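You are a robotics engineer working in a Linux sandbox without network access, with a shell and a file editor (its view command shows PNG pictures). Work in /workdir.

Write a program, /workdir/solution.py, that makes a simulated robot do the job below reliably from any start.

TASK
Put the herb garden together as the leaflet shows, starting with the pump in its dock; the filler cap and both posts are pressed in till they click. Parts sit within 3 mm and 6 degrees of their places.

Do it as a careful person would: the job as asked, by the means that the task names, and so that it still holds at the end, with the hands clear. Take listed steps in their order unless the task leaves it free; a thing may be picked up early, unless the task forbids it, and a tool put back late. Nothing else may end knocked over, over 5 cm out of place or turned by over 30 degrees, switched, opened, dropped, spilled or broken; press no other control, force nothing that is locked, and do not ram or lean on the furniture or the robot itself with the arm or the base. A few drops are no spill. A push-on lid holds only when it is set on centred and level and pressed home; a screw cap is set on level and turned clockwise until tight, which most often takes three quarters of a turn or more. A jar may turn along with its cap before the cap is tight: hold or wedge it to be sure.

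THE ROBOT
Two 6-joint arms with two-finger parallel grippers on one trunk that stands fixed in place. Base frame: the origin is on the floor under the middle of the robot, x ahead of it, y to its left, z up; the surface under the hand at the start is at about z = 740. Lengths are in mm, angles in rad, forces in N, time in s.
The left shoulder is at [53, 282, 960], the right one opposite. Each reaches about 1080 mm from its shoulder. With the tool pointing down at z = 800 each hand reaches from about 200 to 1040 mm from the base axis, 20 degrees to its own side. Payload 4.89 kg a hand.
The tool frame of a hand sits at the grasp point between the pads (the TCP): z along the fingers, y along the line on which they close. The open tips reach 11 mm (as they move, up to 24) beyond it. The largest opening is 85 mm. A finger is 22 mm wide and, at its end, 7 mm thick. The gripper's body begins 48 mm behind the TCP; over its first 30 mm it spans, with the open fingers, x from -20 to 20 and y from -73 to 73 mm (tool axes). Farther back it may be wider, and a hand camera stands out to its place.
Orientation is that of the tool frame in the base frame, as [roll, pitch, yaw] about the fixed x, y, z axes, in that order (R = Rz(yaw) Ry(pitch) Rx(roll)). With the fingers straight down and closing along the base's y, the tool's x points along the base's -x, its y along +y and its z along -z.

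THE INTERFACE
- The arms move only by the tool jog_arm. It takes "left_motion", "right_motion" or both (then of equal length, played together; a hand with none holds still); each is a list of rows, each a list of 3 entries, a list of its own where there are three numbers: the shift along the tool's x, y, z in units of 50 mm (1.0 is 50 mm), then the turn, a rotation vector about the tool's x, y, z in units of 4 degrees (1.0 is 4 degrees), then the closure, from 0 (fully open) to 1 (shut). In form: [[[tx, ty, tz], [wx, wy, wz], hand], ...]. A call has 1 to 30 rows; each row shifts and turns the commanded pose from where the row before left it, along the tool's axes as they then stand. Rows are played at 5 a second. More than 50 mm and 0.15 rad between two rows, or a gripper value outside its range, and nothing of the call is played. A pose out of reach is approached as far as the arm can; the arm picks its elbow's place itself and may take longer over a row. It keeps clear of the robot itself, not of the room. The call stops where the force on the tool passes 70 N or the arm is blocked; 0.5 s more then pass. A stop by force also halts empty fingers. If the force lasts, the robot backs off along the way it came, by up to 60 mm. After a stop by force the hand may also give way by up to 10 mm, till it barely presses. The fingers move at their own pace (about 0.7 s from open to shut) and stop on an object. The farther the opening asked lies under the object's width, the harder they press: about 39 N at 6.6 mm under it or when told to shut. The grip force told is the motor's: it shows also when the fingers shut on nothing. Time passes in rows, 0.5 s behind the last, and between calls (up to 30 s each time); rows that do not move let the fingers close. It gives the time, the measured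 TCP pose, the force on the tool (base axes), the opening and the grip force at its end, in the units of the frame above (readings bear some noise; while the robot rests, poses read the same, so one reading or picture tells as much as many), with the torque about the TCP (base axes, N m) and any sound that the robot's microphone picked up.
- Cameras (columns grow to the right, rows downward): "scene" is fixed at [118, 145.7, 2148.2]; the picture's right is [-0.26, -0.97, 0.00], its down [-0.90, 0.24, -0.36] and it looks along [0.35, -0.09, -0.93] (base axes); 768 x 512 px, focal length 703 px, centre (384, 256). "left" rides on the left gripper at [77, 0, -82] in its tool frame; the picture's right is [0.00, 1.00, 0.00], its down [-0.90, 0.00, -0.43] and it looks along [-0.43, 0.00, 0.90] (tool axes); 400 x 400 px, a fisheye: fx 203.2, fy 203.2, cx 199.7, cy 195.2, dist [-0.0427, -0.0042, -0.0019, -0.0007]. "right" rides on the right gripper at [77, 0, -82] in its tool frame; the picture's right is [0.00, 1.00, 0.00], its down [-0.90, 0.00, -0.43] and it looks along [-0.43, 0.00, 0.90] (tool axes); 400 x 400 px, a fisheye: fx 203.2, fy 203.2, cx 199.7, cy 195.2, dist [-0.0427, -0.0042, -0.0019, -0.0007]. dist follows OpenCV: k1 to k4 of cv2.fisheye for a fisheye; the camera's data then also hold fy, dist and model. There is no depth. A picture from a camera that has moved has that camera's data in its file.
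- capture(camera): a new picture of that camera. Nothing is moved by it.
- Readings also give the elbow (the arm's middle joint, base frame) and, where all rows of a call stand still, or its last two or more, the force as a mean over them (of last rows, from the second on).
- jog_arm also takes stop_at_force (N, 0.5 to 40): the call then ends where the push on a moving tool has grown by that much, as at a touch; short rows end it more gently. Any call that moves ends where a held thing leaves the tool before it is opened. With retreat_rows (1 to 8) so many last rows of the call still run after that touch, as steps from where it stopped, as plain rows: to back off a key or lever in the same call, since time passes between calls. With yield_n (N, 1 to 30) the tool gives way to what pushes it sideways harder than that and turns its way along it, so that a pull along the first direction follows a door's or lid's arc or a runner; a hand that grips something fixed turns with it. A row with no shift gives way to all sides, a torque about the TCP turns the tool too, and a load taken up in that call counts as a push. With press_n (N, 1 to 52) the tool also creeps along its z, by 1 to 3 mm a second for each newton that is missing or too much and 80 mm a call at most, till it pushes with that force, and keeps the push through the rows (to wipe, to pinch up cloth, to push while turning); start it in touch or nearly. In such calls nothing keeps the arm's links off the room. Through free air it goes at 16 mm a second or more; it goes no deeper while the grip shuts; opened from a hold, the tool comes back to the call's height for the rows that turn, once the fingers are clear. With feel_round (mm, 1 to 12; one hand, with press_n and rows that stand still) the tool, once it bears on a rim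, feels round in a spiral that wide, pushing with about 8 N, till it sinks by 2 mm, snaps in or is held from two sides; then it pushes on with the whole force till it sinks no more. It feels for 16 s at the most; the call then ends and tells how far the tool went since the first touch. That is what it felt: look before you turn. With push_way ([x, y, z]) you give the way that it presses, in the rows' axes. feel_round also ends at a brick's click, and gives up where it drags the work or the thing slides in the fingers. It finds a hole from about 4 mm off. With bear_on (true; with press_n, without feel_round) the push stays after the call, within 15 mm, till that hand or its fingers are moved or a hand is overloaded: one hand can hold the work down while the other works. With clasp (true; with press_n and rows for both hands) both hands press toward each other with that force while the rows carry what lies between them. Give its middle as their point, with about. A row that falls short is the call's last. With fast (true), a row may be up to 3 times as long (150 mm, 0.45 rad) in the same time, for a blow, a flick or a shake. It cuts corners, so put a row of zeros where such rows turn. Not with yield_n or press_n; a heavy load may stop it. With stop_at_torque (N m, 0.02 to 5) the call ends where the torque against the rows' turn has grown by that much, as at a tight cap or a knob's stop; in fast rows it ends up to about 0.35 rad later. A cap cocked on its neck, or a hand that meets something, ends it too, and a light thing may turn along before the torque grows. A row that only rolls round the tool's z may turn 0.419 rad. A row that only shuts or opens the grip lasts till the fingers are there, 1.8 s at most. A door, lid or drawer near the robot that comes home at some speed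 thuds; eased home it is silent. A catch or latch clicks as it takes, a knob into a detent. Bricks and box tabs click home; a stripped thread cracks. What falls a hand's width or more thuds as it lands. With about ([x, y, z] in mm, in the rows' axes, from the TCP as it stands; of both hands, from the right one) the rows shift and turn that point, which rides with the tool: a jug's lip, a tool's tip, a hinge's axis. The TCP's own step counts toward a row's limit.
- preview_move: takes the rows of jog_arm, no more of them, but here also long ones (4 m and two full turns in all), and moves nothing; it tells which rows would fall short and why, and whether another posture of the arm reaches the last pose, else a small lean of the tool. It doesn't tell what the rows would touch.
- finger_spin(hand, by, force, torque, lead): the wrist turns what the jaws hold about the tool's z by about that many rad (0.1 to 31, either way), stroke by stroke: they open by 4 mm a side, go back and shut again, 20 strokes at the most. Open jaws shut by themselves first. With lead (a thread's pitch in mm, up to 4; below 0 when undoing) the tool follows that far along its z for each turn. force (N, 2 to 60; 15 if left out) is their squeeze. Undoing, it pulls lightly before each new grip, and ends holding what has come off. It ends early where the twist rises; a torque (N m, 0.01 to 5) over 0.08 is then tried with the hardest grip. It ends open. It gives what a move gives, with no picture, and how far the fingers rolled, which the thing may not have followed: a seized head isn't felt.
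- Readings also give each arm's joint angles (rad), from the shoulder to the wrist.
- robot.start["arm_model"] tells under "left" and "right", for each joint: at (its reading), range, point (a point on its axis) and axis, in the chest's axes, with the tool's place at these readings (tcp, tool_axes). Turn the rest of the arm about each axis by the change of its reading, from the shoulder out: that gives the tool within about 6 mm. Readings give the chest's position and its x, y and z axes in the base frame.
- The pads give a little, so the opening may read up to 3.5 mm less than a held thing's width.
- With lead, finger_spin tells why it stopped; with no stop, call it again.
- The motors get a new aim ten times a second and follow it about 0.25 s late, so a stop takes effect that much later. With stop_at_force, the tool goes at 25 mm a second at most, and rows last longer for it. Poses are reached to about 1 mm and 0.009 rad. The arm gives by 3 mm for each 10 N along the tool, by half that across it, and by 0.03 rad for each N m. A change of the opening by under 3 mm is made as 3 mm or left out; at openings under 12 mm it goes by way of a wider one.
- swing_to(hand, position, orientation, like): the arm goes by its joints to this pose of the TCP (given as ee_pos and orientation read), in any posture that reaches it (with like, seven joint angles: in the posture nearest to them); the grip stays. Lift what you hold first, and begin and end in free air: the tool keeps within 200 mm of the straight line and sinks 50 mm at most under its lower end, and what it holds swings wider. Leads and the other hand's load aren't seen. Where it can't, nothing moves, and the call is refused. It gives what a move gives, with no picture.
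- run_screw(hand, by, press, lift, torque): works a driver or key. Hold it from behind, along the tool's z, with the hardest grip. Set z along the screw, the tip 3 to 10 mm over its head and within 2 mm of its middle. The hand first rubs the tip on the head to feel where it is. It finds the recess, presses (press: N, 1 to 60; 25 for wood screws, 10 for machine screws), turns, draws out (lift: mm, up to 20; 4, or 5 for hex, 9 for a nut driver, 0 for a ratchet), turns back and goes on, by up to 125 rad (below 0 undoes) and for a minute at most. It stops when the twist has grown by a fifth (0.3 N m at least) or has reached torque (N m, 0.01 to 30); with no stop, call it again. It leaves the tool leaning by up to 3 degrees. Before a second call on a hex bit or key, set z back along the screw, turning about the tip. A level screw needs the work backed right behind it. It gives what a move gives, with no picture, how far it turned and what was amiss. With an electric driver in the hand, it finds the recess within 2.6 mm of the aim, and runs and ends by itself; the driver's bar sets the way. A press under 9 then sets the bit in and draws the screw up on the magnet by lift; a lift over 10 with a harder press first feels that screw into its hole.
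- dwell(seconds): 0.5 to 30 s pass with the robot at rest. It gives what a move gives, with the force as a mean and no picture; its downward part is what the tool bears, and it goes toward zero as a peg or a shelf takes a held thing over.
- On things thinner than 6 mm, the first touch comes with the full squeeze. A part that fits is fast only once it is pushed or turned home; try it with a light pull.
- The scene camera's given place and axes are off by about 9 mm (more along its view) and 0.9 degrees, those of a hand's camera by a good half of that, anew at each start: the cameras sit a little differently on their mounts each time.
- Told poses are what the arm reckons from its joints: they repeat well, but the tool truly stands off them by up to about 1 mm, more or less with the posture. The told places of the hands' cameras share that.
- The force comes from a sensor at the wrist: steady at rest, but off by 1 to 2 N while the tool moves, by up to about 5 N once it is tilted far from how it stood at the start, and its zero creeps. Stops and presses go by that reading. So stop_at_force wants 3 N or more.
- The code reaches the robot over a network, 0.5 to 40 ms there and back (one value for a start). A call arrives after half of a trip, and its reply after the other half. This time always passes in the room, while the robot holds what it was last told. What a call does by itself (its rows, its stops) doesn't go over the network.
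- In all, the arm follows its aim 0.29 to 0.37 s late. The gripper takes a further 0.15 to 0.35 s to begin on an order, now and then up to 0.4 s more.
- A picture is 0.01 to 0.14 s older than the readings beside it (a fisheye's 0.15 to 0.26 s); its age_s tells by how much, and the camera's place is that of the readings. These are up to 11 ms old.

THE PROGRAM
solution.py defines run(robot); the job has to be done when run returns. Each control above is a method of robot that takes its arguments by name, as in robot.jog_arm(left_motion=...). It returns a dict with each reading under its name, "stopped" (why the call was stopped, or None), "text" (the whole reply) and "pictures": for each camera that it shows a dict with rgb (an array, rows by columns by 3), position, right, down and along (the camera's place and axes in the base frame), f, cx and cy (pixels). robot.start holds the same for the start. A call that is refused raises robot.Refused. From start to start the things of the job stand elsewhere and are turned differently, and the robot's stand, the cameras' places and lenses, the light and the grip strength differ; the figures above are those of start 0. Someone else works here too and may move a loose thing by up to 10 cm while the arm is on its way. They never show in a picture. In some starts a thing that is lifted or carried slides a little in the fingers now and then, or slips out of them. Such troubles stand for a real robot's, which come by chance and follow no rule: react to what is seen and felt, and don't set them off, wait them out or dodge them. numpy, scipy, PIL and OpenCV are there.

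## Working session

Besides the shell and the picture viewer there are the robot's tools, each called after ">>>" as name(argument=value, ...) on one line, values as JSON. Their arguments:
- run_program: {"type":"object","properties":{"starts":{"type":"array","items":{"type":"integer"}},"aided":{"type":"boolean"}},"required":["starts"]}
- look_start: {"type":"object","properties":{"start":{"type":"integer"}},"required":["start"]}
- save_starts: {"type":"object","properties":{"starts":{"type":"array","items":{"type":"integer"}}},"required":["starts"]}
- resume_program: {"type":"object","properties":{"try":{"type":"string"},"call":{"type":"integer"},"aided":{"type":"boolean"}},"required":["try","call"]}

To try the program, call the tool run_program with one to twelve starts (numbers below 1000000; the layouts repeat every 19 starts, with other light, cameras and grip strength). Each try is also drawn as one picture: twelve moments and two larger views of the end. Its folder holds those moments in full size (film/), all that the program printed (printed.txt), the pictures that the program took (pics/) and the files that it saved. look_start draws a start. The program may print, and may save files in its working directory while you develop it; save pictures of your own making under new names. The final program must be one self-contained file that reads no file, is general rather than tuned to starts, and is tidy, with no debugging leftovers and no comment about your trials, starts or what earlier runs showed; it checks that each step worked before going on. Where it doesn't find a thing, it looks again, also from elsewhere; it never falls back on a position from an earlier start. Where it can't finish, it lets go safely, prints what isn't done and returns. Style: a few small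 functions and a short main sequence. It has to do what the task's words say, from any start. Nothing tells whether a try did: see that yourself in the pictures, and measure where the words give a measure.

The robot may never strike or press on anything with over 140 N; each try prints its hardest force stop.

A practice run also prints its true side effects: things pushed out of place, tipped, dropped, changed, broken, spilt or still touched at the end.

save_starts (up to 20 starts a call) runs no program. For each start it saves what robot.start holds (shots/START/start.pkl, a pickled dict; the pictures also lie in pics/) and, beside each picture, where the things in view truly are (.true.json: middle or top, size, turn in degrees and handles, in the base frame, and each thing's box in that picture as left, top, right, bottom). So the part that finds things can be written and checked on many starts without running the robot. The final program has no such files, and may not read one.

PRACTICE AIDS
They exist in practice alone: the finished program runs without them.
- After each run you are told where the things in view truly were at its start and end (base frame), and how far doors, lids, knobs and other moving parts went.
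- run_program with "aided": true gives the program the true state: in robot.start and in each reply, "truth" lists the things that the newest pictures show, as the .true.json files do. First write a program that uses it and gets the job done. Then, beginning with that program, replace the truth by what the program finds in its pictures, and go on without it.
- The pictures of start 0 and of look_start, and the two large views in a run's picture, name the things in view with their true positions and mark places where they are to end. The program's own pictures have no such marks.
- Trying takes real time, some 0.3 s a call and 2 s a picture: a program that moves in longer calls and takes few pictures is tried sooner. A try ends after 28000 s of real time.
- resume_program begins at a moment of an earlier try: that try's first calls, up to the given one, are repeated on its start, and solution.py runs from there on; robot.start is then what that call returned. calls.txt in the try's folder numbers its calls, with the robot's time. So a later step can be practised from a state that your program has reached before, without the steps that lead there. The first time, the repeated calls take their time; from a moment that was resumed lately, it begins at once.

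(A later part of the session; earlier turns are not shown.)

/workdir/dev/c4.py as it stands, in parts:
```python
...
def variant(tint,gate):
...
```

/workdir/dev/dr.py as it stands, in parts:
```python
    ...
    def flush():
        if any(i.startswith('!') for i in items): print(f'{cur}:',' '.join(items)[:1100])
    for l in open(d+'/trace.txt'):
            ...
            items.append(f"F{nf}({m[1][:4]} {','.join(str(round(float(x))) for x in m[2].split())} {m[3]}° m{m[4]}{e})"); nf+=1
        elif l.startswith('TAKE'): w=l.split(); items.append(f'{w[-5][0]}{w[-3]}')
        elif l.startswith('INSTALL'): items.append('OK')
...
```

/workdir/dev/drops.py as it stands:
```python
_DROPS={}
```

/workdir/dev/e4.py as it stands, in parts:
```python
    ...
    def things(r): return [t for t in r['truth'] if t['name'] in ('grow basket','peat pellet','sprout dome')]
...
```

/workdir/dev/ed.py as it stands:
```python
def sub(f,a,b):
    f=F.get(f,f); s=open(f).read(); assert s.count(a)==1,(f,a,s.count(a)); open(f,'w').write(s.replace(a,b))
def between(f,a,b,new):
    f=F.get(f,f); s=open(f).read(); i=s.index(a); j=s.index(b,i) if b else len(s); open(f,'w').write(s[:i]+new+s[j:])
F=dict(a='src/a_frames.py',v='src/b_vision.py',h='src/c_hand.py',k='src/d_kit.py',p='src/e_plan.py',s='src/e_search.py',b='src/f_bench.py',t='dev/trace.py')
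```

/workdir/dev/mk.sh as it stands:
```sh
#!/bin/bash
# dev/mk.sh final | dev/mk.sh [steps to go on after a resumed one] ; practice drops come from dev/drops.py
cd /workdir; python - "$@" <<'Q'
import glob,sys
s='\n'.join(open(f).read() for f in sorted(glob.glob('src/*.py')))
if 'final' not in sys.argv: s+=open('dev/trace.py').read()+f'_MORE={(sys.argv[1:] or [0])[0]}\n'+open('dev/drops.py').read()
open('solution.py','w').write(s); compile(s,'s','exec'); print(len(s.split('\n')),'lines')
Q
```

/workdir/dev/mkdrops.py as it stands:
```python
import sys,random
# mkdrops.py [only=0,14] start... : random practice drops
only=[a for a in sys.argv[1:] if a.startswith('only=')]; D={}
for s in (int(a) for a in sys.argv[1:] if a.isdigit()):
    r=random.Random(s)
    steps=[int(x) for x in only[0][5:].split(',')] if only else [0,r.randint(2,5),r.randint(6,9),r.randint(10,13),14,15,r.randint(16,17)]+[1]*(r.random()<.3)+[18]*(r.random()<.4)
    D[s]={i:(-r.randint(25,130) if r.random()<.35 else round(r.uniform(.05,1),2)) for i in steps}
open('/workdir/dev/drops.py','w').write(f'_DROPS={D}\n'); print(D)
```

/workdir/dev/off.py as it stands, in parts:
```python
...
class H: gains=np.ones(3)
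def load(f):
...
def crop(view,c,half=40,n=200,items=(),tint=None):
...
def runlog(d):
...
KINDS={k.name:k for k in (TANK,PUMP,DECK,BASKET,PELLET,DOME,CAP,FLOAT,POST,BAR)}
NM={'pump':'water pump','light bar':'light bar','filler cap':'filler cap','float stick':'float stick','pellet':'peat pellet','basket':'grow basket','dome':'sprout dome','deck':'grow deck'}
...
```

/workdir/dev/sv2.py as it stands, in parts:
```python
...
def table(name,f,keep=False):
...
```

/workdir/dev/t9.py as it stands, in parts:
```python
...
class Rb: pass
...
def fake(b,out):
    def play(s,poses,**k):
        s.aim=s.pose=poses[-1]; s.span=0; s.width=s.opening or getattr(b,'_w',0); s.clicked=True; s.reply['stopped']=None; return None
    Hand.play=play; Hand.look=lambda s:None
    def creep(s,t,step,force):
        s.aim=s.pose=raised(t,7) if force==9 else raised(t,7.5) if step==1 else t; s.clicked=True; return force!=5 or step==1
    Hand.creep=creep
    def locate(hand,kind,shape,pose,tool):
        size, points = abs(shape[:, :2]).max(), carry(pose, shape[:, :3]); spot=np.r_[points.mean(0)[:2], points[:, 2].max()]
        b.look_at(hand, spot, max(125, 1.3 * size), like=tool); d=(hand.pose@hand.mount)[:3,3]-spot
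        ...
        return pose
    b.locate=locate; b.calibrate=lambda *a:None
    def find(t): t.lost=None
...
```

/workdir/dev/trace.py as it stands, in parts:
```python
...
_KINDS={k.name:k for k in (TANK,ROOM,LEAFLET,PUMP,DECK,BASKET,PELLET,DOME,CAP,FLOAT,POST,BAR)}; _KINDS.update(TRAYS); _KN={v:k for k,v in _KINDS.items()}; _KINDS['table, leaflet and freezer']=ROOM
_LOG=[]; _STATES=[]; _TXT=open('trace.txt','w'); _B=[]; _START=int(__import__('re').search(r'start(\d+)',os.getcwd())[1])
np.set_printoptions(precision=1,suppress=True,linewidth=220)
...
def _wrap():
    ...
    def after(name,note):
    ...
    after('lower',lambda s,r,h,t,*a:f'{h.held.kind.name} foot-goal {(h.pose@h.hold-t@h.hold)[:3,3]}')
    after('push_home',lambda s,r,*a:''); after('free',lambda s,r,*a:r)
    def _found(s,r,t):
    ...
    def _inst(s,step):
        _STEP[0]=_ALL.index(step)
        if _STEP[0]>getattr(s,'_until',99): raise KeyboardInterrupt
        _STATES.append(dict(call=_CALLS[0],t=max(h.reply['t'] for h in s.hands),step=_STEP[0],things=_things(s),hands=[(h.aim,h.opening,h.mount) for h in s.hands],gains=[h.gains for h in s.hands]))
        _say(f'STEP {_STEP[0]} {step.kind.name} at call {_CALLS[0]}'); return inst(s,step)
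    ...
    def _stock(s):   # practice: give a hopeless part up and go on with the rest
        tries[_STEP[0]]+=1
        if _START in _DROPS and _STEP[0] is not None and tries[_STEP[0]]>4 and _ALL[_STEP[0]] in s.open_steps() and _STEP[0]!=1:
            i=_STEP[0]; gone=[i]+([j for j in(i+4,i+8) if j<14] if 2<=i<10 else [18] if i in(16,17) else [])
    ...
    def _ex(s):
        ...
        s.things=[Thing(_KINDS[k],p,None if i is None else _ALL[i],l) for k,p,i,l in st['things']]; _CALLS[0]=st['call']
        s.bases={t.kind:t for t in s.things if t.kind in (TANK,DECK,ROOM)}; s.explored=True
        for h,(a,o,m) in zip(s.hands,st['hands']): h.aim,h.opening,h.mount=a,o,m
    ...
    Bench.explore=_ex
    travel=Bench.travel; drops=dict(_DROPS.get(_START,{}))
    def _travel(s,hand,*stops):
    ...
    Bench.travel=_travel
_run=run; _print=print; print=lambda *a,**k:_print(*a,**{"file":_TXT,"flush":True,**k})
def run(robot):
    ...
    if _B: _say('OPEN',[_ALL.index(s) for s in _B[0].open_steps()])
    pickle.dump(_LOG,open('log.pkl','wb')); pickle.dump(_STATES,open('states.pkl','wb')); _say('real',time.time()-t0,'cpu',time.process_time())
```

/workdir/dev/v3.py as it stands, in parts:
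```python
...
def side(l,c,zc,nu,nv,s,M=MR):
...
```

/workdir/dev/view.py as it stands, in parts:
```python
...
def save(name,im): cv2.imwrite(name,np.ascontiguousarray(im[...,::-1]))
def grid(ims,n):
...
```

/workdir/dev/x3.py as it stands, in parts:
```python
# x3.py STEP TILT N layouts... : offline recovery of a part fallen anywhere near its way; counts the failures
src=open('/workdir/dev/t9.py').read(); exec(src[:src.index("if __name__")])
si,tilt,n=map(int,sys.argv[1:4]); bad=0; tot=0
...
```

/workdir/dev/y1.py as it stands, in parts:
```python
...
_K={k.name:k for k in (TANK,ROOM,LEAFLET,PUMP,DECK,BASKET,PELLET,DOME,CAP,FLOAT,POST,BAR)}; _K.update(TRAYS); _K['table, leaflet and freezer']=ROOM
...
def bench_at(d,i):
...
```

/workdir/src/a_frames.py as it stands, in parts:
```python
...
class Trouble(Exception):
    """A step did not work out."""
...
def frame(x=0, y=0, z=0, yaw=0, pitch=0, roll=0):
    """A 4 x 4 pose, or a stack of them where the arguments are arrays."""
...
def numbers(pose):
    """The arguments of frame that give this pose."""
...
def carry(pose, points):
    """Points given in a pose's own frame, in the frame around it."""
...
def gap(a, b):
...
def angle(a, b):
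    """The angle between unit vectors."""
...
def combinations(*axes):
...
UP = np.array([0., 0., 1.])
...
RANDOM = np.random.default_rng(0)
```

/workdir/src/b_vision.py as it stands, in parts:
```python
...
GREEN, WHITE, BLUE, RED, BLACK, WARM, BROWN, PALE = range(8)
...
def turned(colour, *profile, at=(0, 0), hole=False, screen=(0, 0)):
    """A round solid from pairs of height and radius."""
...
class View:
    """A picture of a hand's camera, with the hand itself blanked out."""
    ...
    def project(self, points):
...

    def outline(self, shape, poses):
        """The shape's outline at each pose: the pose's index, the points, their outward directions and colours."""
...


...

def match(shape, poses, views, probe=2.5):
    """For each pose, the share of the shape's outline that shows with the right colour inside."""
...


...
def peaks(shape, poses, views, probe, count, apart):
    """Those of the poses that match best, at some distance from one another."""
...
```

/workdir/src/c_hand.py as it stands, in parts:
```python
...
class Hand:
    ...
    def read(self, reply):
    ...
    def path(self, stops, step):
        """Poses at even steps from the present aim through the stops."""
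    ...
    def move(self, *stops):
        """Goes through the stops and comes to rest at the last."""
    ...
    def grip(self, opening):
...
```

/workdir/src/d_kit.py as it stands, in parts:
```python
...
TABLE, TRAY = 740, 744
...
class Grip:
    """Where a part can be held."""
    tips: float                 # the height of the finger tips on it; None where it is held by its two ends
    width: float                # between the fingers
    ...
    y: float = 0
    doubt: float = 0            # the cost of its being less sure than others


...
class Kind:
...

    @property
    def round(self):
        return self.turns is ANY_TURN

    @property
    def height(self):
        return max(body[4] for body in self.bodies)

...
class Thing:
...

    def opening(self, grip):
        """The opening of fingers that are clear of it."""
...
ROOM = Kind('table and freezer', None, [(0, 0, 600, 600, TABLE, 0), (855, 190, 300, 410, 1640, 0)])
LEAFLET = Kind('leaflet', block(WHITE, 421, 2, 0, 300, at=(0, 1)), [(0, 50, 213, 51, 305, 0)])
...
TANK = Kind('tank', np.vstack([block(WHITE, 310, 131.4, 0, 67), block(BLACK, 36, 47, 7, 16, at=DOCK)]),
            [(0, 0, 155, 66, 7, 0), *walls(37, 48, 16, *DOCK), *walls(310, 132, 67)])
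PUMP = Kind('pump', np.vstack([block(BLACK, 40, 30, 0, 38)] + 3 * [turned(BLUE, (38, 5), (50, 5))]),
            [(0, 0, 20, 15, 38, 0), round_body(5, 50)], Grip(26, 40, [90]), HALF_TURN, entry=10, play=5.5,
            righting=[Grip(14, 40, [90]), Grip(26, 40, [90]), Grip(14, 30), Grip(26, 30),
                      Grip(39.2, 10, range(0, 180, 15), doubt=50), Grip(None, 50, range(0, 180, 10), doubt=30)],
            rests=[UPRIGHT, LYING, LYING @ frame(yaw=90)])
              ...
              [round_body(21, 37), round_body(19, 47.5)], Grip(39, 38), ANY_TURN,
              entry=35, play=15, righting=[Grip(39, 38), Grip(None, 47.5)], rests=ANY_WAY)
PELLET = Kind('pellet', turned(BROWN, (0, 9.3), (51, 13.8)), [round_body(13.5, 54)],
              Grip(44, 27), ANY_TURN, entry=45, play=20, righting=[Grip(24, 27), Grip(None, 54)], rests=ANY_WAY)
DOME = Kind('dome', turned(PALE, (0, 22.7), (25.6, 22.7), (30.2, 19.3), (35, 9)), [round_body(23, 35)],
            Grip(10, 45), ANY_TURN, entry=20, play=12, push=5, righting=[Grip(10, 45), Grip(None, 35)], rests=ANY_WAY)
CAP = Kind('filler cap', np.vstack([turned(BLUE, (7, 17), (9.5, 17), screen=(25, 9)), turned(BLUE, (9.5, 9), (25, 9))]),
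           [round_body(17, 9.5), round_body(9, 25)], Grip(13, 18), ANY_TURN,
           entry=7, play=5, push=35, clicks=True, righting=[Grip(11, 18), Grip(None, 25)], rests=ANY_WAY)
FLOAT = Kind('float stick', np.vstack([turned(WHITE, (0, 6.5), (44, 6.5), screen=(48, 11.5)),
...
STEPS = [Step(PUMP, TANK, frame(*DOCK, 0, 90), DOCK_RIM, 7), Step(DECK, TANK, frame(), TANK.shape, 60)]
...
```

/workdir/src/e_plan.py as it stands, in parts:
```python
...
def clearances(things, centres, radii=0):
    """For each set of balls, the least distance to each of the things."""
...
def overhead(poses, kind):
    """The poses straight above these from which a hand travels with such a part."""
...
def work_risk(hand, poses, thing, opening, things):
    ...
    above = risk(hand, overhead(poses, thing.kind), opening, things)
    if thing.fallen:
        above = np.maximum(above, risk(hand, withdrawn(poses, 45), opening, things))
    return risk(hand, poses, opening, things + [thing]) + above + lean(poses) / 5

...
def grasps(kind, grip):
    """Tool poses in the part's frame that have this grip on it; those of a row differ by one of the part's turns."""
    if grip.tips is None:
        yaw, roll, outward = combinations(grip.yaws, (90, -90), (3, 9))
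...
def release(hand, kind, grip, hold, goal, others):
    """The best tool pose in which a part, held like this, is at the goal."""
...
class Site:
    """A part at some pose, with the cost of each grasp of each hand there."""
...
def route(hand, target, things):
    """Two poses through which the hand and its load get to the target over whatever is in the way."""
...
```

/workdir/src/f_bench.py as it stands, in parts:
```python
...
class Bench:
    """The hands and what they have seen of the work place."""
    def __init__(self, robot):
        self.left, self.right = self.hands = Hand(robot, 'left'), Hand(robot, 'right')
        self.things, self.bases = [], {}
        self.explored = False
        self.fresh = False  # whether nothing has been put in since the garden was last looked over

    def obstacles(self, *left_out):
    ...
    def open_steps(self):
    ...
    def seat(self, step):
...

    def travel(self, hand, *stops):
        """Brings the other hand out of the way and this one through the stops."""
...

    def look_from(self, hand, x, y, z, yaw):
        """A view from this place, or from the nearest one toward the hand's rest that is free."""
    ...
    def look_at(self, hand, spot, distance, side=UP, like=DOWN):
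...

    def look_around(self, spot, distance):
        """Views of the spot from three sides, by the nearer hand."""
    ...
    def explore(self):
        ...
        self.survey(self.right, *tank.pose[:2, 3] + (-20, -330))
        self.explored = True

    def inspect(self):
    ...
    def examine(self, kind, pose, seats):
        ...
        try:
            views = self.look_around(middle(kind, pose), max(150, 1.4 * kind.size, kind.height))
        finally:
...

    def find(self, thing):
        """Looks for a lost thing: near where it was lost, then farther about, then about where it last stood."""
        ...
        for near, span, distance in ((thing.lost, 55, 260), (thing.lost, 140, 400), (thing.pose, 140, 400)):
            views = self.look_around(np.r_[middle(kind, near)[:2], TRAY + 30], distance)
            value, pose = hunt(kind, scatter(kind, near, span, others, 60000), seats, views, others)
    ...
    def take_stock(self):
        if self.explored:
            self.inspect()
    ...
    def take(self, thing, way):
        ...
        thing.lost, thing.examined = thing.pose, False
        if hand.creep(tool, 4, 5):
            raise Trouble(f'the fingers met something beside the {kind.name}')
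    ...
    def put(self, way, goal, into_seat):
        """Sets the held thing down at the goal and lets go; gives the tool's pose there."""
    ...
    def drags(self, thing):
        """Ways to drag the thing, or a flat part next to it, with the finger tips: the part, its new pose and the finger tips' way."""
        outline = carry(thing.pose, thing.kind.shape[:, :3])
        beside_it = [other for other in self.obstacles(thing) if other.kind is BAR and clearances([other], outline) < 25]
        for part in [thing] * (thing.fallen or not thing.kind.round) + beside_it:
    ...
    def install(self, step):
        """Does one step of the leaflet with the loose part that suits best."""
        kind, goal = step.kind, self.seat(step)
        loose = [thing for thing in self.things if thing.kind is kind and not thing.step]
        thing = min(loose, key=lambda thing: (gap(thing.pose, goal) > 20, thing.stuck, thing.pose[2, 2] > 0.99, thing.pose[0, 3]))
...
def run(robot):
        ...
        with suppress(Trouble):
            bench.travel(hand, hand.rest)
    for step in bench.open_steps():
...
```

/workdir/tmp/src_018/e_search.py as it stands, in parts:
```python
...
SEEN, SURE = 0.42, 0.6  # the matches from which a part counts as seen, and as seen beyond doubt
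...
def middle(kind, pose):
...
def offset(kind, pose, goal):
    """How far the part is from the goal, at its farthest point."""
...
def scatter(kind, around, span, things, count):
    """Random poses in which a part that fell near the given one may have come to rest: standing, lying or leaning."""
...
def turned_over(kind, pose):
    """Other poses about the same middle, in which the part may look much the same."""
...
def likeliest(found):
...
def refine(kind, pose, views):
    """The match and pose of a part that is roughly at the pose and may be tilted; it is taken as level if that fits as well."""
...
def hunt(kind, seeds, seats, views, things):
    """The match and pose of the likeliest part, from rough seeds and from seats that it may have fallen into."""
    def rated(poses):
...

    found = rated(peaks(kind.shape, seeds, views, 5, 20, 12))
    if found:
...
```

```bash
cd /workdir && python - <<'Q'
exec(open('dev/ed.py').read())
sub('v','''    def outline(self, shape, poses):''','''    def without(self, clouds):
        """The same view with these clouds of points blanked out too."""
        view, blank = copy(self), np.zeros(self.rgb.shape[1:], np.uint8)
        for points in clouds:
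            cv2.fillConvexPoly(blank, cv2.convexHull(self.project(points).round().astype(np.int32)), 1)
        view.tints = np.where(blank, np.nan, self.tints)
        return view

    def outline(self, shape, poses):''')
sub('v','''def match(shape''','''def changes(before, after, height):
    """The places at that height where two pictures of the fixed camera differ."""
    old, new = (np.log(cv2.GaussianBlur(picture['rgb'] + 30., (0, 0), 1.5)) for picture in (before, after))
    differs = norm(new - old - np.median(new - old, (0, 1)), axis=2) > 0.15
    _, _, blobs, centres = cv2.connectedComponentsWithStats(cv2.dilate(differs.astype(np.uint8), np.ones((5, 5))))
    aside = (centres - (after['cx'], after['cy']))[1:][blobs[1:, cv2.CC_STAT_AREA] > 60] / after['f']
    rays = after['along'] + aside @ [after['right'], after['down']]
    return after['position'] + rays * (height - after['position'][2]) / rays[:, 2:]


def match(shape''')
sub('k','''    @property
    def height(self):''','''    @property
    def colour(self):
        return self.shape[0, 9]

    @property
    def height(self):''')
sub('k','''    def opening(self, grip):''','''    @property
    def points(self):
        """Points on what shows of it."""
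        return carry(self.pose, (self.step.looks if self.step else self.kind).shape[:, :3])

    def opening(self, grip):''')
between('s','    found = rated(peaks(',None,'''    alike = [thing for thing in things if thing.kind.grip and thing.kind.size < 100 and thing.kind.colour == kind.colour]
    views = [view.without([thing.points for thing in alike]) for view in views]
    found = rated(peaks(kind.shape, seeds, views, 5, 20, 12))
    if found:
        found += rated(turned_over(kind, likeliest(found)[1]))
    found += [entry for looks, seat in seats for entry in [refine(looks, seat, views)] if offset(kind, entry[1], seat) < 16]
    return likeliest([(0, None), *found])
''')
sub('b','''        self.left, self.right = self.hands =''','''        self.robot = robot
        self.left, self.right = self.hands =''')
sub('b','''        self.explored = False
''','''        self.before = None  # the fixed camera's picture from before the present step, once the work place is explored
''')
between('b','    def travel(','    def look_from','''    def park(self, hand):
        if gap(hand.aim, hand.rest) > 10:
            hand.move(*route(hand, hand.rest, self.obstacles()), hand.rest)

    def travel(self, hand, *stops):
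        """Brings the other hand out of the way and this one through the stops."""
        self.park(self.left if hand is self.right else self.right)
        hand.move(*route(hand, stops[0], self.obstacles(hand.held)), *stops)

    def overview(self):
        """A picture of the fixed camera, with both hands out of the way."""
        for hand in self.hands:
            self.park(hand)
        return self.robot.capture(camera='scene')['pictures']['scene']

''')
sub('b','        self.explored = True\n','        self.before = self.overview()\n')
sub('b','        if self.explored:','        if self.before:')
between('b','    def find(self','            views = self.look_around(np.r_[middle(kind, near)','''    def leads(self, thing):
        """The poses near which a lost thing may be, by what has changed on the table."""
        spots = changes(self.before, self.overview(), TRAY + 30)
        x, y, _ = carry(inv(self.bases[ROOM].pose), spots).T
        shifts = (spots - middle(thing.kind, thing.lost))[(abs(x) < 620) & (abs(y) < 300)]
        return [frame(*shift) @ thing.lost for shift in sorted(shifts, key=norm)[:3]]

    def find(self, thing):
        """Looks for a lost thing: where something has changed, about where it was lost and about where it last stood."""
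        kind, others, best = thing.kind, self.obstacles(), (SEEN, None)
        seats = [(kind, thing.pose)] + [(step.looks, self.seat(step)) for step in self.open_steps() if step.kind is kind]
        searches = [(near, 50, 260) for near in [*self.leads(thing), thing.lost]] + [(thing.lost, 140, 400), (thing.pose, 140, 400)]
        for near, span, distance in searches:
''')
sub('b','''        kind, goal = step.kind, self.seat(step)
        loose''','''        kind, goal, self.before = step.kind, self.seat(step), self.overview()
        loose''')
sub('b','bench.travel(hand, hand.rest)','bench.park(hand)')
sub('b','outline = carry(thing.pose, thing.kind.shape[:, :3])\n        beside_it','beside_it')
sub('b','clearances([other], outline) < 25','clearances([other], thing.points) < 25')
sub('t',"s.explored=True","s.before=st.get('before') or s.overview()")
sub('t',"gains=[h.gains for h in s.hands]))","gains=[h.gains for h in s.hands],before=s.before))")
sub('t',"    after('push_home'","""    ov=Bench.overview
    def _ov(s):
        r=ov(s); _CALLS[0]+=1; return r
    Bench.overview=_ov
    def _leads(s,r,t):
        _SCENES.append((s.before,s._after,t.kind.name,t.lost,[middle(t.kind,p) for p in r])); return f"{len(_SCENES)-1} {[middle(t.kind,p)[:2] for p in r]}"
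    after('leads',_leads)
    after('push_home'""")
sub('t',"r=ov(s); _CALLS[0]+=1; return r","r=s._after=ov(s); _CALLS[0]+=1; return r")
sub('t',"_LOG=[]; ","_LOG=[]; _SCENES=[]; ")
sub('t',"pickle.dump(_STATES,","pickle.dump(_SCENES,open('scenes.pkl','wb')); pickle.dump(_STATES,")
s=open('dev/t9.py').read().replace("b.locate=locate;","b.overview=lambda:[b.park(h) for h in b.hands]; b.locate=locate;"); open('dev/t9.py','w').write(s)
Q
grep -n "explored" src/* dev/trace.py; OMP_NUM_THREADS=1 timeout 500 python -W ignore dev/z2.py pell,pump 018_start205 017_start1 2>&1 | cut -c1-120
```

```text
src/f_bench.py:13:        self.before = None  # the fixed camera's picture from before the present step, once the work place is explored
tart205 23 pump wide55 off55 [805.   8. 772.] 0 -> 1.05 err 1 tilt 0 az 0 19
tart205 26 pump close [805.   8. 772.] 0 -> 1.03 err 1 tilt 0 az 0 12
tart205 90 pellet wide55 off161 [956.  43. 752.] 84 -> 0.76 err 5 tilt 101 az 62 14
tart205 96 pellet wide140 off161 [956.  43. 752.] 84 -> 0.87 err 3 tilt 97 az 68 15
tart205 102 pellet wide140 off161 [956.  43. 752.] 84 -> 0.89 err 6 tilt 81 az -109 15
tart205 111 pellet wide55 off126 [956.  43. 752.] 84 -> 0.85 err 3 tilt 92 az 69 14
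tart205 117 pellet wide140 off126 [956.  43. 752.] 84 -> 0.82 err 3 tilt 101 az 60 14
tart205 130 pellet wide55 off138 [956.  43. 752.] 84 -> 0.85 err 3 tilt 85 az 72 14
tart205 136 pellet wide140 off138 [956.  43. 752.] 84 -> 0.87 err 1 tilt 98 az 63 14
tart205 146 pellet wide55 off139 [956.  43. 752.] 84 -> 0.94 err 1 tilt 93 az 66 15
tart205 156 pellet wide55 off141 [956.  43. 752.] 84 -> 0.88 err 2 tilt 90 az 69 14
tart205 162 pellet wide140 off141 [956.  43. 752.] 84 -> 0.87 err 5 tilt 103 az 60 14
tart205 168 pellet wide140 off141 [956.  43. 752.] 84 -> 0.85 err 5 tilt 98 az 62 13
tart205 178 pellet wide55 off133 [956.  43. 752.] 84 -> 0.93 err 2 tilt 91 az 69 15
tart205 187 pellet wide55 off138 [956.  43. 752.] 84 -> 0.94 err 3 tilt 79 az 75 14
tart205 193 pellet wide140 off138 [956.  43. 752.] 84 -> 0.86 err 2 tilt 97 az 64 15
tart205 199 pellet wide140 off138 [956.  43. 752.] 84 -> 0.85 err 3 tilt 98 az 69 15
tart205 208 pellet wide55 off133 [956.  43. 752.] 84 -> 0.92 err 2 tilt 80 az 75 14
tart205 218 pellet wide55 off158 [956.  43. 752.] 84 -> 0.84 err 4 tilt 98 az 64 15
tart205 224 pellet wide140 off158 [956.  43. 752.] 84 -> 0.88 err 3 tilt 99 az 66 14
tart205 230 pellet wide140 off158 [956.  43. 752.] 84 -> 0.85 err 2 tilt 101 az 68 15
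_start1 0 pump wide55 off3 [ 870. -141.  774.] 68 -> 0.82 err 2 tilt 64 az -6 20
_start1 3 pump close [ 870. -141.  774.] 68 -> 0.75 err 2 tilt 68 az -4 10
_start1 9 pump wide55 off56 [ 867. -140.  774.] 70 -> 0.69 err 2 tilt 78 az 0 19
_start1 12 pump close [ 867. -140.  774.] 70 -> 0.7 err 2 tilt 74 az -7 10
_start1 18 pump wide55 off57 [ 861. -141.  767.] 90 -> 0.54 err 4 tilt 82 az -1 19
_start1 21 pump close [ 861. -141.  767.] 90 -> 0.55 err 2 tilt 96 az -2 10
_start1 24 pump wide140 off57 [ 861. -141.  767.] 90 -> 0.5 err 5 tilt 98 az 1 19
_start1 27 pump close [ 861. -141.  767.] 90 -> 0.44 err 2 tilt 99 az 6 11
_start1 30 pump wide140 off57 [ 861. -141.  767.] 90 -> 0.48 err 204 tilt 180 az 58 21
_start1 33 pump close [ 861. -141.  767.] 90 -> 0.56 err 26 tilt 180 az 2 11
_start1 39 pump wide55 off20 [ 861. -141.  767.] 90 -> 0.55 err 1 tilt 93 az 0 19
_start1 45 pump wide140 off20 [ 861. -141.  767.] 90 -> 0.49 err 203 tilt 180 az 77 19
```

```bash
cd /workdir && python - <<'Q'
exec(open('dev/ed.py').read())
sub('k','3 * [turned(BLUE, (38, 5), (50, 5))]','3 * [turned(BLUE, (38, 5), (50, 5), screen=(37.9, 19))]')
sub('b','''            if thing.fallen:
                thing.lost = thing.pose
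                self.find(thing)''','''            if way.grip is not thing.kind.grip:
                thing.lost = thing.pose
                self.find(thing)''')
Q
OMP_NUM_THREADS=1 timeout 500 python -W ignore dev/z2.py pump 017_start1 > /tmp/o1 2>&1 &
cd /workdir; cat > /tmp/d.py <<'Q'
exec(open('/workdir/dev/y1.py').read())
L=runlog('017_start1'); ims=[]
for i in (3,21):
    b=bench_at('017_start1',i); near=b.things.pop().pose; vs=[L[j]['view'] for j in range(i,i+3)]; o=b.obstacles()
    val,q=hunt(PUMP,np.vstack([[near],scatter(PUMP,near,6,o,6000)]),[],vs,o); print(val,numbers(inv(b.bases[TANK].pose)@q))
    ims+=[crop(v,middle(PUMP,q),60,300,[(PUMP.shape,q)]) for v in vs]
    t=[t for t in b.things if t.kind is PUMP][0]; t.pose,t.lost=q,None
    s=Site(b.hands,t,[PUMP.grip,*PUMP.righting],b.obstacles(t))
    print([(h.side[0],g.width,g.tips,round(c.min())) for (h,g),c in s.costs.items()])
save('/tmp/a.png',grid(ims,3))
Q
OMP_NUM_THREADS=1 python -W ignore /tmp/d.py; wait; cat /tmp/o1
```

```text
0.7170118633545008 [ 129.37   19.85   49.21   91.35   19.33 -166.29]
[('l', 40, 26, 1000), ('r', 40, 26, 1000), ('l', 40, 14, 1005), ('r', 40, 14, 1005), ('l', 40, 26, 1005), ('r', 40, 26, 1005), ('l', 30, 14, 1005), ('r', 30, 14, 1005), ('l', 30, 26, 1005), ('r', 30, 26, 1005), ('l', 10, 39.2, 1055), ('r', 10, 39.2, 1055), ('l', 50, None, 1035), ('r', 50, None, 1035)]
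0.7375953671633151 [129.57  23.59  43.4  -78.3  -41.   161.9 ]
[('l', 40, 26, 1000), ('r', 40, 26, 1000), ('l', 40, 14, 1005), ('r', 40, 14, 1005), ('l', 40, 26, 1005), ('r', 40, 26, 1005), ('l', 30, 14, 1005), ('r', 30, 14, 1005), ('l', 30, 26, 1005), ('r', 30, 26, 1005), ('l', 10, 39.2, 1055), ('r', 10, 39.2, 1055), ('l', 50, None, 1035), ('r', 50, None, 1035)]
_start1 0 pump wide55 off3 [ 870. -141.  774.] 68 -> 0.86 err 3 tilt 82 az -1 18
_start1 3 pump close [ 870. -141.  774.] 68 -> 0.8 err 2 tilt 71 az -4 9
_start1 9 pump wide55 off56 [ 867. -140.  774.] 70 -> 0.77 err 2 tilt 76 az -2 16
_start1 12 pump close [ 867. -140.  774.] 70 -> 0.78 err 2 tilt 75 az -7 8
_start1 18 pump wide55 off57 [ 861. -141.  767.] 90 -> 0.79 err 5 tilt 163 az 106 15
_start1 21 pump close [ 861. -141.  767.] 90 -> 0.73 err 10 tilt 137 az 9 8
_start1 24 pump wide140 off57 [ 861. -141.  767.] 90 -> 0.76 err 213 tilt 122 az 64 14
_start1 27 pump close [ 861. -141.  767.] 90 -> 0.68 err 8 tilt 144 az 23 8
_start1 30 pump wide140 off57 [ 861. -141.  767.] 90 -> 0.5 err 222 tilt 92 az 169 18
_start1 33 pump close [ 861. -141.  767.] 90 -> 0.83 err 3 tilt 145 az 17 9
_start1 39 pump wide55 off20 [ 861. -141.  767.] 90 -> 0.67 err 9 tilt 149 az 152 16
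_start1 45 pump wide140 off20 [ 861. -141.  767.] 90 -> 0.73 err 8 tilt 163 az 100 17
_start1 51 pump wide140 off20 [ 861. -141.  767.] 90 -> 0.72 err 4 tilt 98 az 3 15
_start1 60 pump wide55 off20 [ 861. -141.  767.] 90 -> 0.74 err 5 tilt 154 az 35 17
_start1 66 pump wide140 off20 [ 861. -141.  767.] 90 -> 0.83 err 8 tilt 164 az 77 15
_start1 72 pump wide140 off20 [ 861. -141.  767.] 90 -> 0.82 err 213 tilt 151 az -41 16
_start1 81 pump wide55 off21 [ 861. -141.  767.] 90 -> 0.81 err 7 tilt 137 az 8 17
_start1 87 pump wide140 off21 [ 861. -141.  767.] 90 -> 0.8 err 3 tilt 158 az 54 16
_start1 93 pump wide140 off21 [ 861. -141.  767.] 90 -> 0.81 err 8 tilt 158 az 128 17
_start1 96 pump close [ 861. -141.  767.] 90 -> 0.61 err 14 tilt 143 az 159 10
_start1 102 pump wide55 off19 [ 861. -141.  767.] 90 -> 0.78 err 5 tilt 104 az 2 17
_start1 105 pump close [ 861. -141.  767.] 90 -> 0.78 err 4 tilt 106 az -2 8
_start1 108 pump wide140 off19 [ 861. -141.  767.] 90 -> 0.74 err 13 tilt 160 az 109 18
_start1 114 pump wide140 off19 [ 861. -141.  767.] 90 -> 0.84 err 213 tilt 149 az -48 15
_start1 123 pump wide55 off60 [ 863. -139.  771.] 90 -> 0.69 err 7 tilt 107 az 1 15
_start1 126 pump close [ 863. -139.  771.] 90 -> 0.72 err 12 tilt 132 az 157 8
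_start1 129 pump wide140 off60 [ 863. -139.  771.] 90 -> 0.69 err 6 tilt 109 az 3 16
_start1 135 pump wide140 off60 [ 863. -139.  771.] 90 -> 0.67 err 231 tilt 144 az 46 15
_start1 138 pump close [ 863. -139.  771.] 90 -> 0.75 err 11 tilt 133 az -174 8
```

View /tmp/a.png

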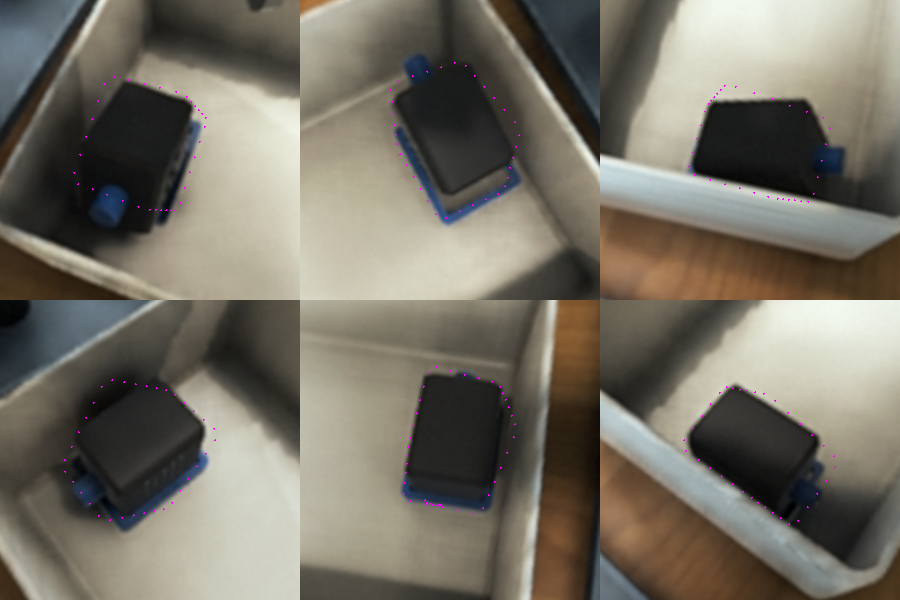

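```bash
cd /workdir && python - <<'Q'
exec(open('dev/ed.py').read())
sub('k','3 * [turned(BLUE, (38, 5), (50, 5), screen=(37.9, 19))]','3 * [turned(BLUE, (38, 5), (50, 5))]')
sub('k',"# the height of the finger tips on it; None where it is held by its two ends","# the height of the finger tips on it or, between its ends, how far they stay from its axis")
sub('k','''    doubt: float''','''    ends: bool = False          # whether it is held by its two ends
    doubt: float''')
sub('k','Grip(None, 50, range(0, 180, 10), doubt=30)','Grip(7.5, 38, range(0, 180, 10), ends=True, doubt=15)')
sub('k','Grip(None, 47.5)','Grip(-8, 47.5, ends=True)')
sub('k','Grip(None, 54)','Grip(-5, 54, ends=True)')
sub('k','Grip(None, 35)','Grip(-8, 35, ends=True)')
sub('k','Grip(None, 25)','Grip(-5, 25, ends=True)')
between('p','    if grip.tips is None:','    else:\n        righting','''    if grip.ends:
        yaw, roll = combinations(grip.yaws, (90, -90))
        poses = frame(0, 0, grip.width / 2, yaw, 0, roll) @ frame(z=grip.tips + 11)
''')
sub('b','        if hand.creep(tool, 4, 5):','        if hand.creep(tool, 4, 5) and gap(hand.pose, tool) > 3:')
Q
cat > dev/z4.py <<'Q'
# z4.py make | z4.py KINDS [part parts] : benchmark of hunt on the logged close views of lost parts
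exec(open('/workdir/dev/y1.py').read())
F='/workdir/dev/close.pkl'
if sys.argv[1]=='make':
    C=pickle.load(open(F,'rb')) if os.path.exists(F) else []; done={c[0] for c in C}
    for d in sorted(os.listdir('/workdir/runs')):
        if int(d[:3])<13 or d in done or not os.path.exists(f'/workdir/runs/{d}/log.pkl'): continue
        L=runlog(d); i=0; seen=Counter()
        while i<len(L):
            l=L[i]
            if not l['name'].startswith('examine/look_around'): i+=1; continue
            ids=[j for j in range(i,min(i+3,len(L))) if L[j]['name']==l['name']]; i+=len(ids)
            if len(ids)<3: continue
            k,near,_,_=l['things'][-1]; kind=_K[k]; things=[t for t in l['things'][:-1] if t[3] is None]
            known=[middle(kind,p) for n,p,*_ in things if n==k]
            T=[t for j in ids for t in L[j]['truth'] or [] if t['name']==NM.get(k) and all(norm(np.array(t['centre'])-c)>8 for c in known) and norm(np.array(t['centre'])-middle(kind,near))<25]
            if not T: continue
            key=(k,tuple(np.round(np.array(T[0]['centre'])/4))); seen[key]+=1
            if seen[key]>3 or T[0]['tilt']<5 and kind is not PUMP and RANDOM.random()<.6: continue
            wide=[j for j in range(max(ids[0]-3,0),ids[0]) if L[j]['name'].startswith('find/')]
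            pack=lambda js:[(L[j]['pic'],L[j]['pose'],L[j]['width'],L[j]['view'].hand.mount,L[j]['view'].hand.gains) for j in js]
            C.append((d,ids[0],k,near,things,pack(ids),pack(wide),T[0]))
    pickle.dump(C,open(F,'wb')); print(Counter(c[2] for c in C)); sys.exit()
def views(ls):
    out=[]; h=H()
    for pic,pose,w,m,g in ls: h.pose,h.width,h.mount,h.gains=pose,w,m,g; out.append(View(h,pic))
    return out
def cases(kinds):
    for d,i,k,near,things,cl,wide,t in pickle.load(open(F,'rb')):
        if kinds=='all' or k[:4] in kinds.split(','): yield d,i,_K[k],near,[Thing(_K[n],p,None if s is None else STEPS[s]) for n,p,s,_ in things],views(cl),views(wide),t
if __name__=='__main__':
    part,parts=map(int,sys.argv[2:4] or (0,1)); n=bad=0; E=[]
    if os.path.exists('/tmp/variant.py'): exec(open('/tmp/variant.py').read())
    for j,(d,i,kind,near,o,vs,wide,t) in enumerate(cases(sys.argv[1])):
        if j%parts!=part: continue
        val,q=hunt(kind,np.vstack([[near],scatter(kind,near,6,o,6000)]),[],vs,o); n+=1
        e,tl=(99,0) if q is None else (norm(middle(kind,q)-t['centre']),angle(q[:3,2],UP)); E.append((min(e,10),min(abs(tl-t['tilt']),20),val))
        if e>4 or abs(tl-t['tilt'])>9 or val<SURE: bad+=e>4 or abs(tl-t['tilt'])>9; print(d,i,kind.name,t['centre'],t['tilt'],f'-> {val:.2f} err {e:.0f} tilt {tl:.0f}',flush=True)
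    print('bad',bad,'of',n,np.mean(E,0))
Q
export OMP_NUM_THREADS=1; python -W ignore dev/z4.py make; rm -f /tmp/variant.py
cat > dev/z4.sh <<'Q'
export OMP_NUM_THREADS=1; cd /workdir; python -W ignore dev/z4.py $1 0 2 > /tmp/o1 2>&1 & python -W ignore dev/z4.py $1 1 2 > /tmp/o2 2>&1; wait; cat /tmp/o1 /tmp/o2 | sort
Q
time bash dev/z4.sh all
```

```text
Counter({'pump': 22, 'dome': 14, 'pellet': 11, 'basket': 7, 'float stick': 7, 'light bar': 4, 'deck': 3, 'filler cap': 2})
016_start38 132 dome [773.0, 19.0, 838.0] 15 -> 0.65 err 5 tilt 54
016_start48 118 dome [871.0, -148.0, 830.0] 0 -> 0.00 err 99 tilt 0
016_start48 130 dome [871.0, -148.0, 830.0] 0 -> 0.00 err 99 tilt 0
016_start48 151 dome [871.0, -148.0, 830.0] 0 -> 0.00 err 99 tilt 0
017_start1 126 pump [863.0, -139.0, 771.0] 90 -> 0.47 err 4 tilt 87
017_start1 138 pump [863.0, -139.0, 771.0] 90 -> 0.46 err 1 tilt 93
017_start1 21 pump [861.0, -141.0, 767.0] 90 -> 0.55 err 2 tilt 95
017_start1 27 pump [861.0, -141.0, 767.0] 90 -> 0.49 err 27 tilt 180
017_start1 33 pump [861.0, -141.0, 767.0] 90 -> 0.59 err 3 tilt 101
bad 2 of 35 [1.77 1.63 0.82]
bad 4 of 35 [2.05 2.16 0.79]
real	6m49.468s
user	12m48.274s
sys	0m1.977s
```

```bash
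cd /workdir && python - <<'Q'
exec(open('dev/ed.py').read())
between('b','    def look_around(','    def locate(','''    def look_around(self, spot, distance, screens=()):
        """Views of the spot from three sides, by the nearer hand, and steeper where the screens are in the way."""
        hand, views = self.left if spot[1] > self.bases[ROOM].pose[1, 3] else self.right, []
        for yaw in RANDOM.uniform(-30, 30) + np.array([60, 180, 300]):
            sides = frame(yaw=yaw, pitch=(28, 16, 4))[:, :3, 2]
            sights = spot + sides[:, None] * np.arange(25, 120, 4)[:, None]
            room = clearances(screens, sights).min(1) if screens else np.zeros(3)
            views.append(self.look_at(hand, spot, distance, sides[np.argmax(room.clip(None, 16) + (4, 2, 0))]))
        return views

''')
sub('b','max(150, 1.4 * kind.size, kind.height))','max(150, 1.4 * kind.size, kind.height), others)')
between('t','    travel=Bench.travel; drops','_run=run;','''    travel=Bench.travel; drops={k:list(v) for k,v in _DROPS.get(_START,{}).items()}; origin={}; put=Bench.put; seat=[False]
    def _put(s,way,goal,into): 
        seat[0]=into; return put(s,way,goal,into)
    Bench.put=_put
    def _travel(s,hand,*stops):
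        i=_STEP[0]
        if hand.held and seat[0] and drops.get(i):   # practice: let go on the way
            seat[0]=False; tries[i]=0; f=drops[i].pop(0); thing=hand.held
            if i in origin and origin[i][0] is hand:
                back=overhead(release(hand,thing.kind,thing.kind.grip,hand.hold,origin[i][1],s.obstacles(thing)),thing.kind)
                with suppress(Trouble): travel(s,hand,back)
                if not hand.held: raise Trouble('it slipped out of the fingers')
            origin.setdefault(i,(hand,thing.pose))
            poses=hand.path([*route(hand,stops[0],s.obstacles(hand.held)),*stops],25); k=max(1,int(len(poses)*f)); poses+=[poses[-1]]*2
            hand.held=None
            if k>4: hand.play(poses[:k-4][-30:]) if k<=34 else (hand.play(poses[:k-34]),hand.play(poses[k-34:k-4]))
            rows=poses[max(k-4,0):k+2]; out=[]; aim=hand.aim
            for i,p in enumerate(rows):
                d=inv(aim)@p; aim=p
                out.append([list(d[:3,3]/50),list(Rotation.from_matrix(d[:3,:3]).as_rotvec(degrees=True)/4),1 if i<len(rows)-4 else 1-(hand.span+12)/85])
            hand.read(hand.robot.jog_arm(**{hand.side+'_motion':out})); _CALLS[0]+=1; hand.aim=hand.pose; hand.opening=hand.span+12
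            thing.lost=hand.pose@hand.hold; raise Trouble(f'the {thing.kind.name} was let go for practice')
        return travel(s,hand,*stops)
    Bench.travel=_travel
''')
sub('t',"if _STEP[0]>getattr(s,'_until',99): raise","if _STEP[0]>getattr(s,'_until',max(_DROPS.get(_START,[99]))): raise")
sub('t',"tries[_STEP[0]]>4 and","tries[_STEP[0]]>5 and")
s=open('dev/mk.sh').read().replace("if 'final' not in sys.argv: s+=","if 'final' not in sys.argv: s=s.replace('] < 8:','] < 8+999*(_START in _DROPS):')\nif 'final' not in sys.argv: s+="); open('dev/mk.sh','w').write(s)
open('dev/mkdrops.py','w').write('''import sys,random
# mkdrops.py STEPxN,STEPxN.. start... : random practice drops; the try ends after the last step named
D={}
for s in map(int,sys.argv[2:]):
    r=random.Random(s); D[s]={int(a.split('x')[0]):[round(r.uniform(.1,1.15) ,2) for _ in range(int(a.split('x')[1]))] for a in sys.argv[1].split(',')}
    D[s]={k:[min(x,1) for x in v] for k,v in D[s].items()}
open('/workdir/dev/drops.py','w').write(f'_DROPS={D}\\n'); print(D)
''')
s=open('dev/dr.py').read().replace("elif l.startswith('TAKE'): w=l.split(); items.append(f'{w[-5][0]}{w[-3]}')","elif l.startswith('TAKE'): w=l.split(); items.append(f'{w[-5][0]}{w[-3]}{w[-6]}')\n        elif l.startswith('HUNT'): items.append('h')\n        elif l.startswith('FREE'): items.append(l.strip())").replace("[:1100])","[:2500].replace('h h','hh').replace('h h','hh').replace('!DROP','\\n   DROP'))").replace("if any(i.startswith('!') for i in items)","if any(i.startswith('!') and i[1:5] not in ('OPEN','real') for i in items)"); open('dev/dr.py','w').write(s)
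Q
python dev/mkdrops.py 0x6 57 58 59 60 61 62 && dev/mk.sh && OMP_NUM_THREADS=1 python -W ignore dev/t9.py 1
```

```text
{57: {0: [0.14, 0.72, 0.12, 0.64, 1, 0.4]}, 58: {0: [0.71, 0.32, 0.77, 1, 0.14, 0.57]}, 59: {0: [0.34, 1, 1, 0.12, 0.99, 0.85]}, 60: {0: [0.42, 0.71, 0.38, 0.95, 0.59, 0.45]}, 61: {0: [0.62, 0.68, 0.95, 0.44, 0.44, 0.83]}, 62: {0: [1, 0.28, 1, 0.35, 0.59, 1]}}
1421 lines
1 845,-14:  pu:l0/51 r0/38  de:l0/22  ba:r20/26  ba:r20/25  ba:r10/23  ba:r10/22  pe:r20/34  pe:r20/32  pe:r10/30  pe:r10/28  do:r20/31  do:r20/32  do:r20/35  do:r20/29  fi:l20/25  fl:l20/22  po:(30°145)l40/32  po:l10/20  li:l30/52  12
```

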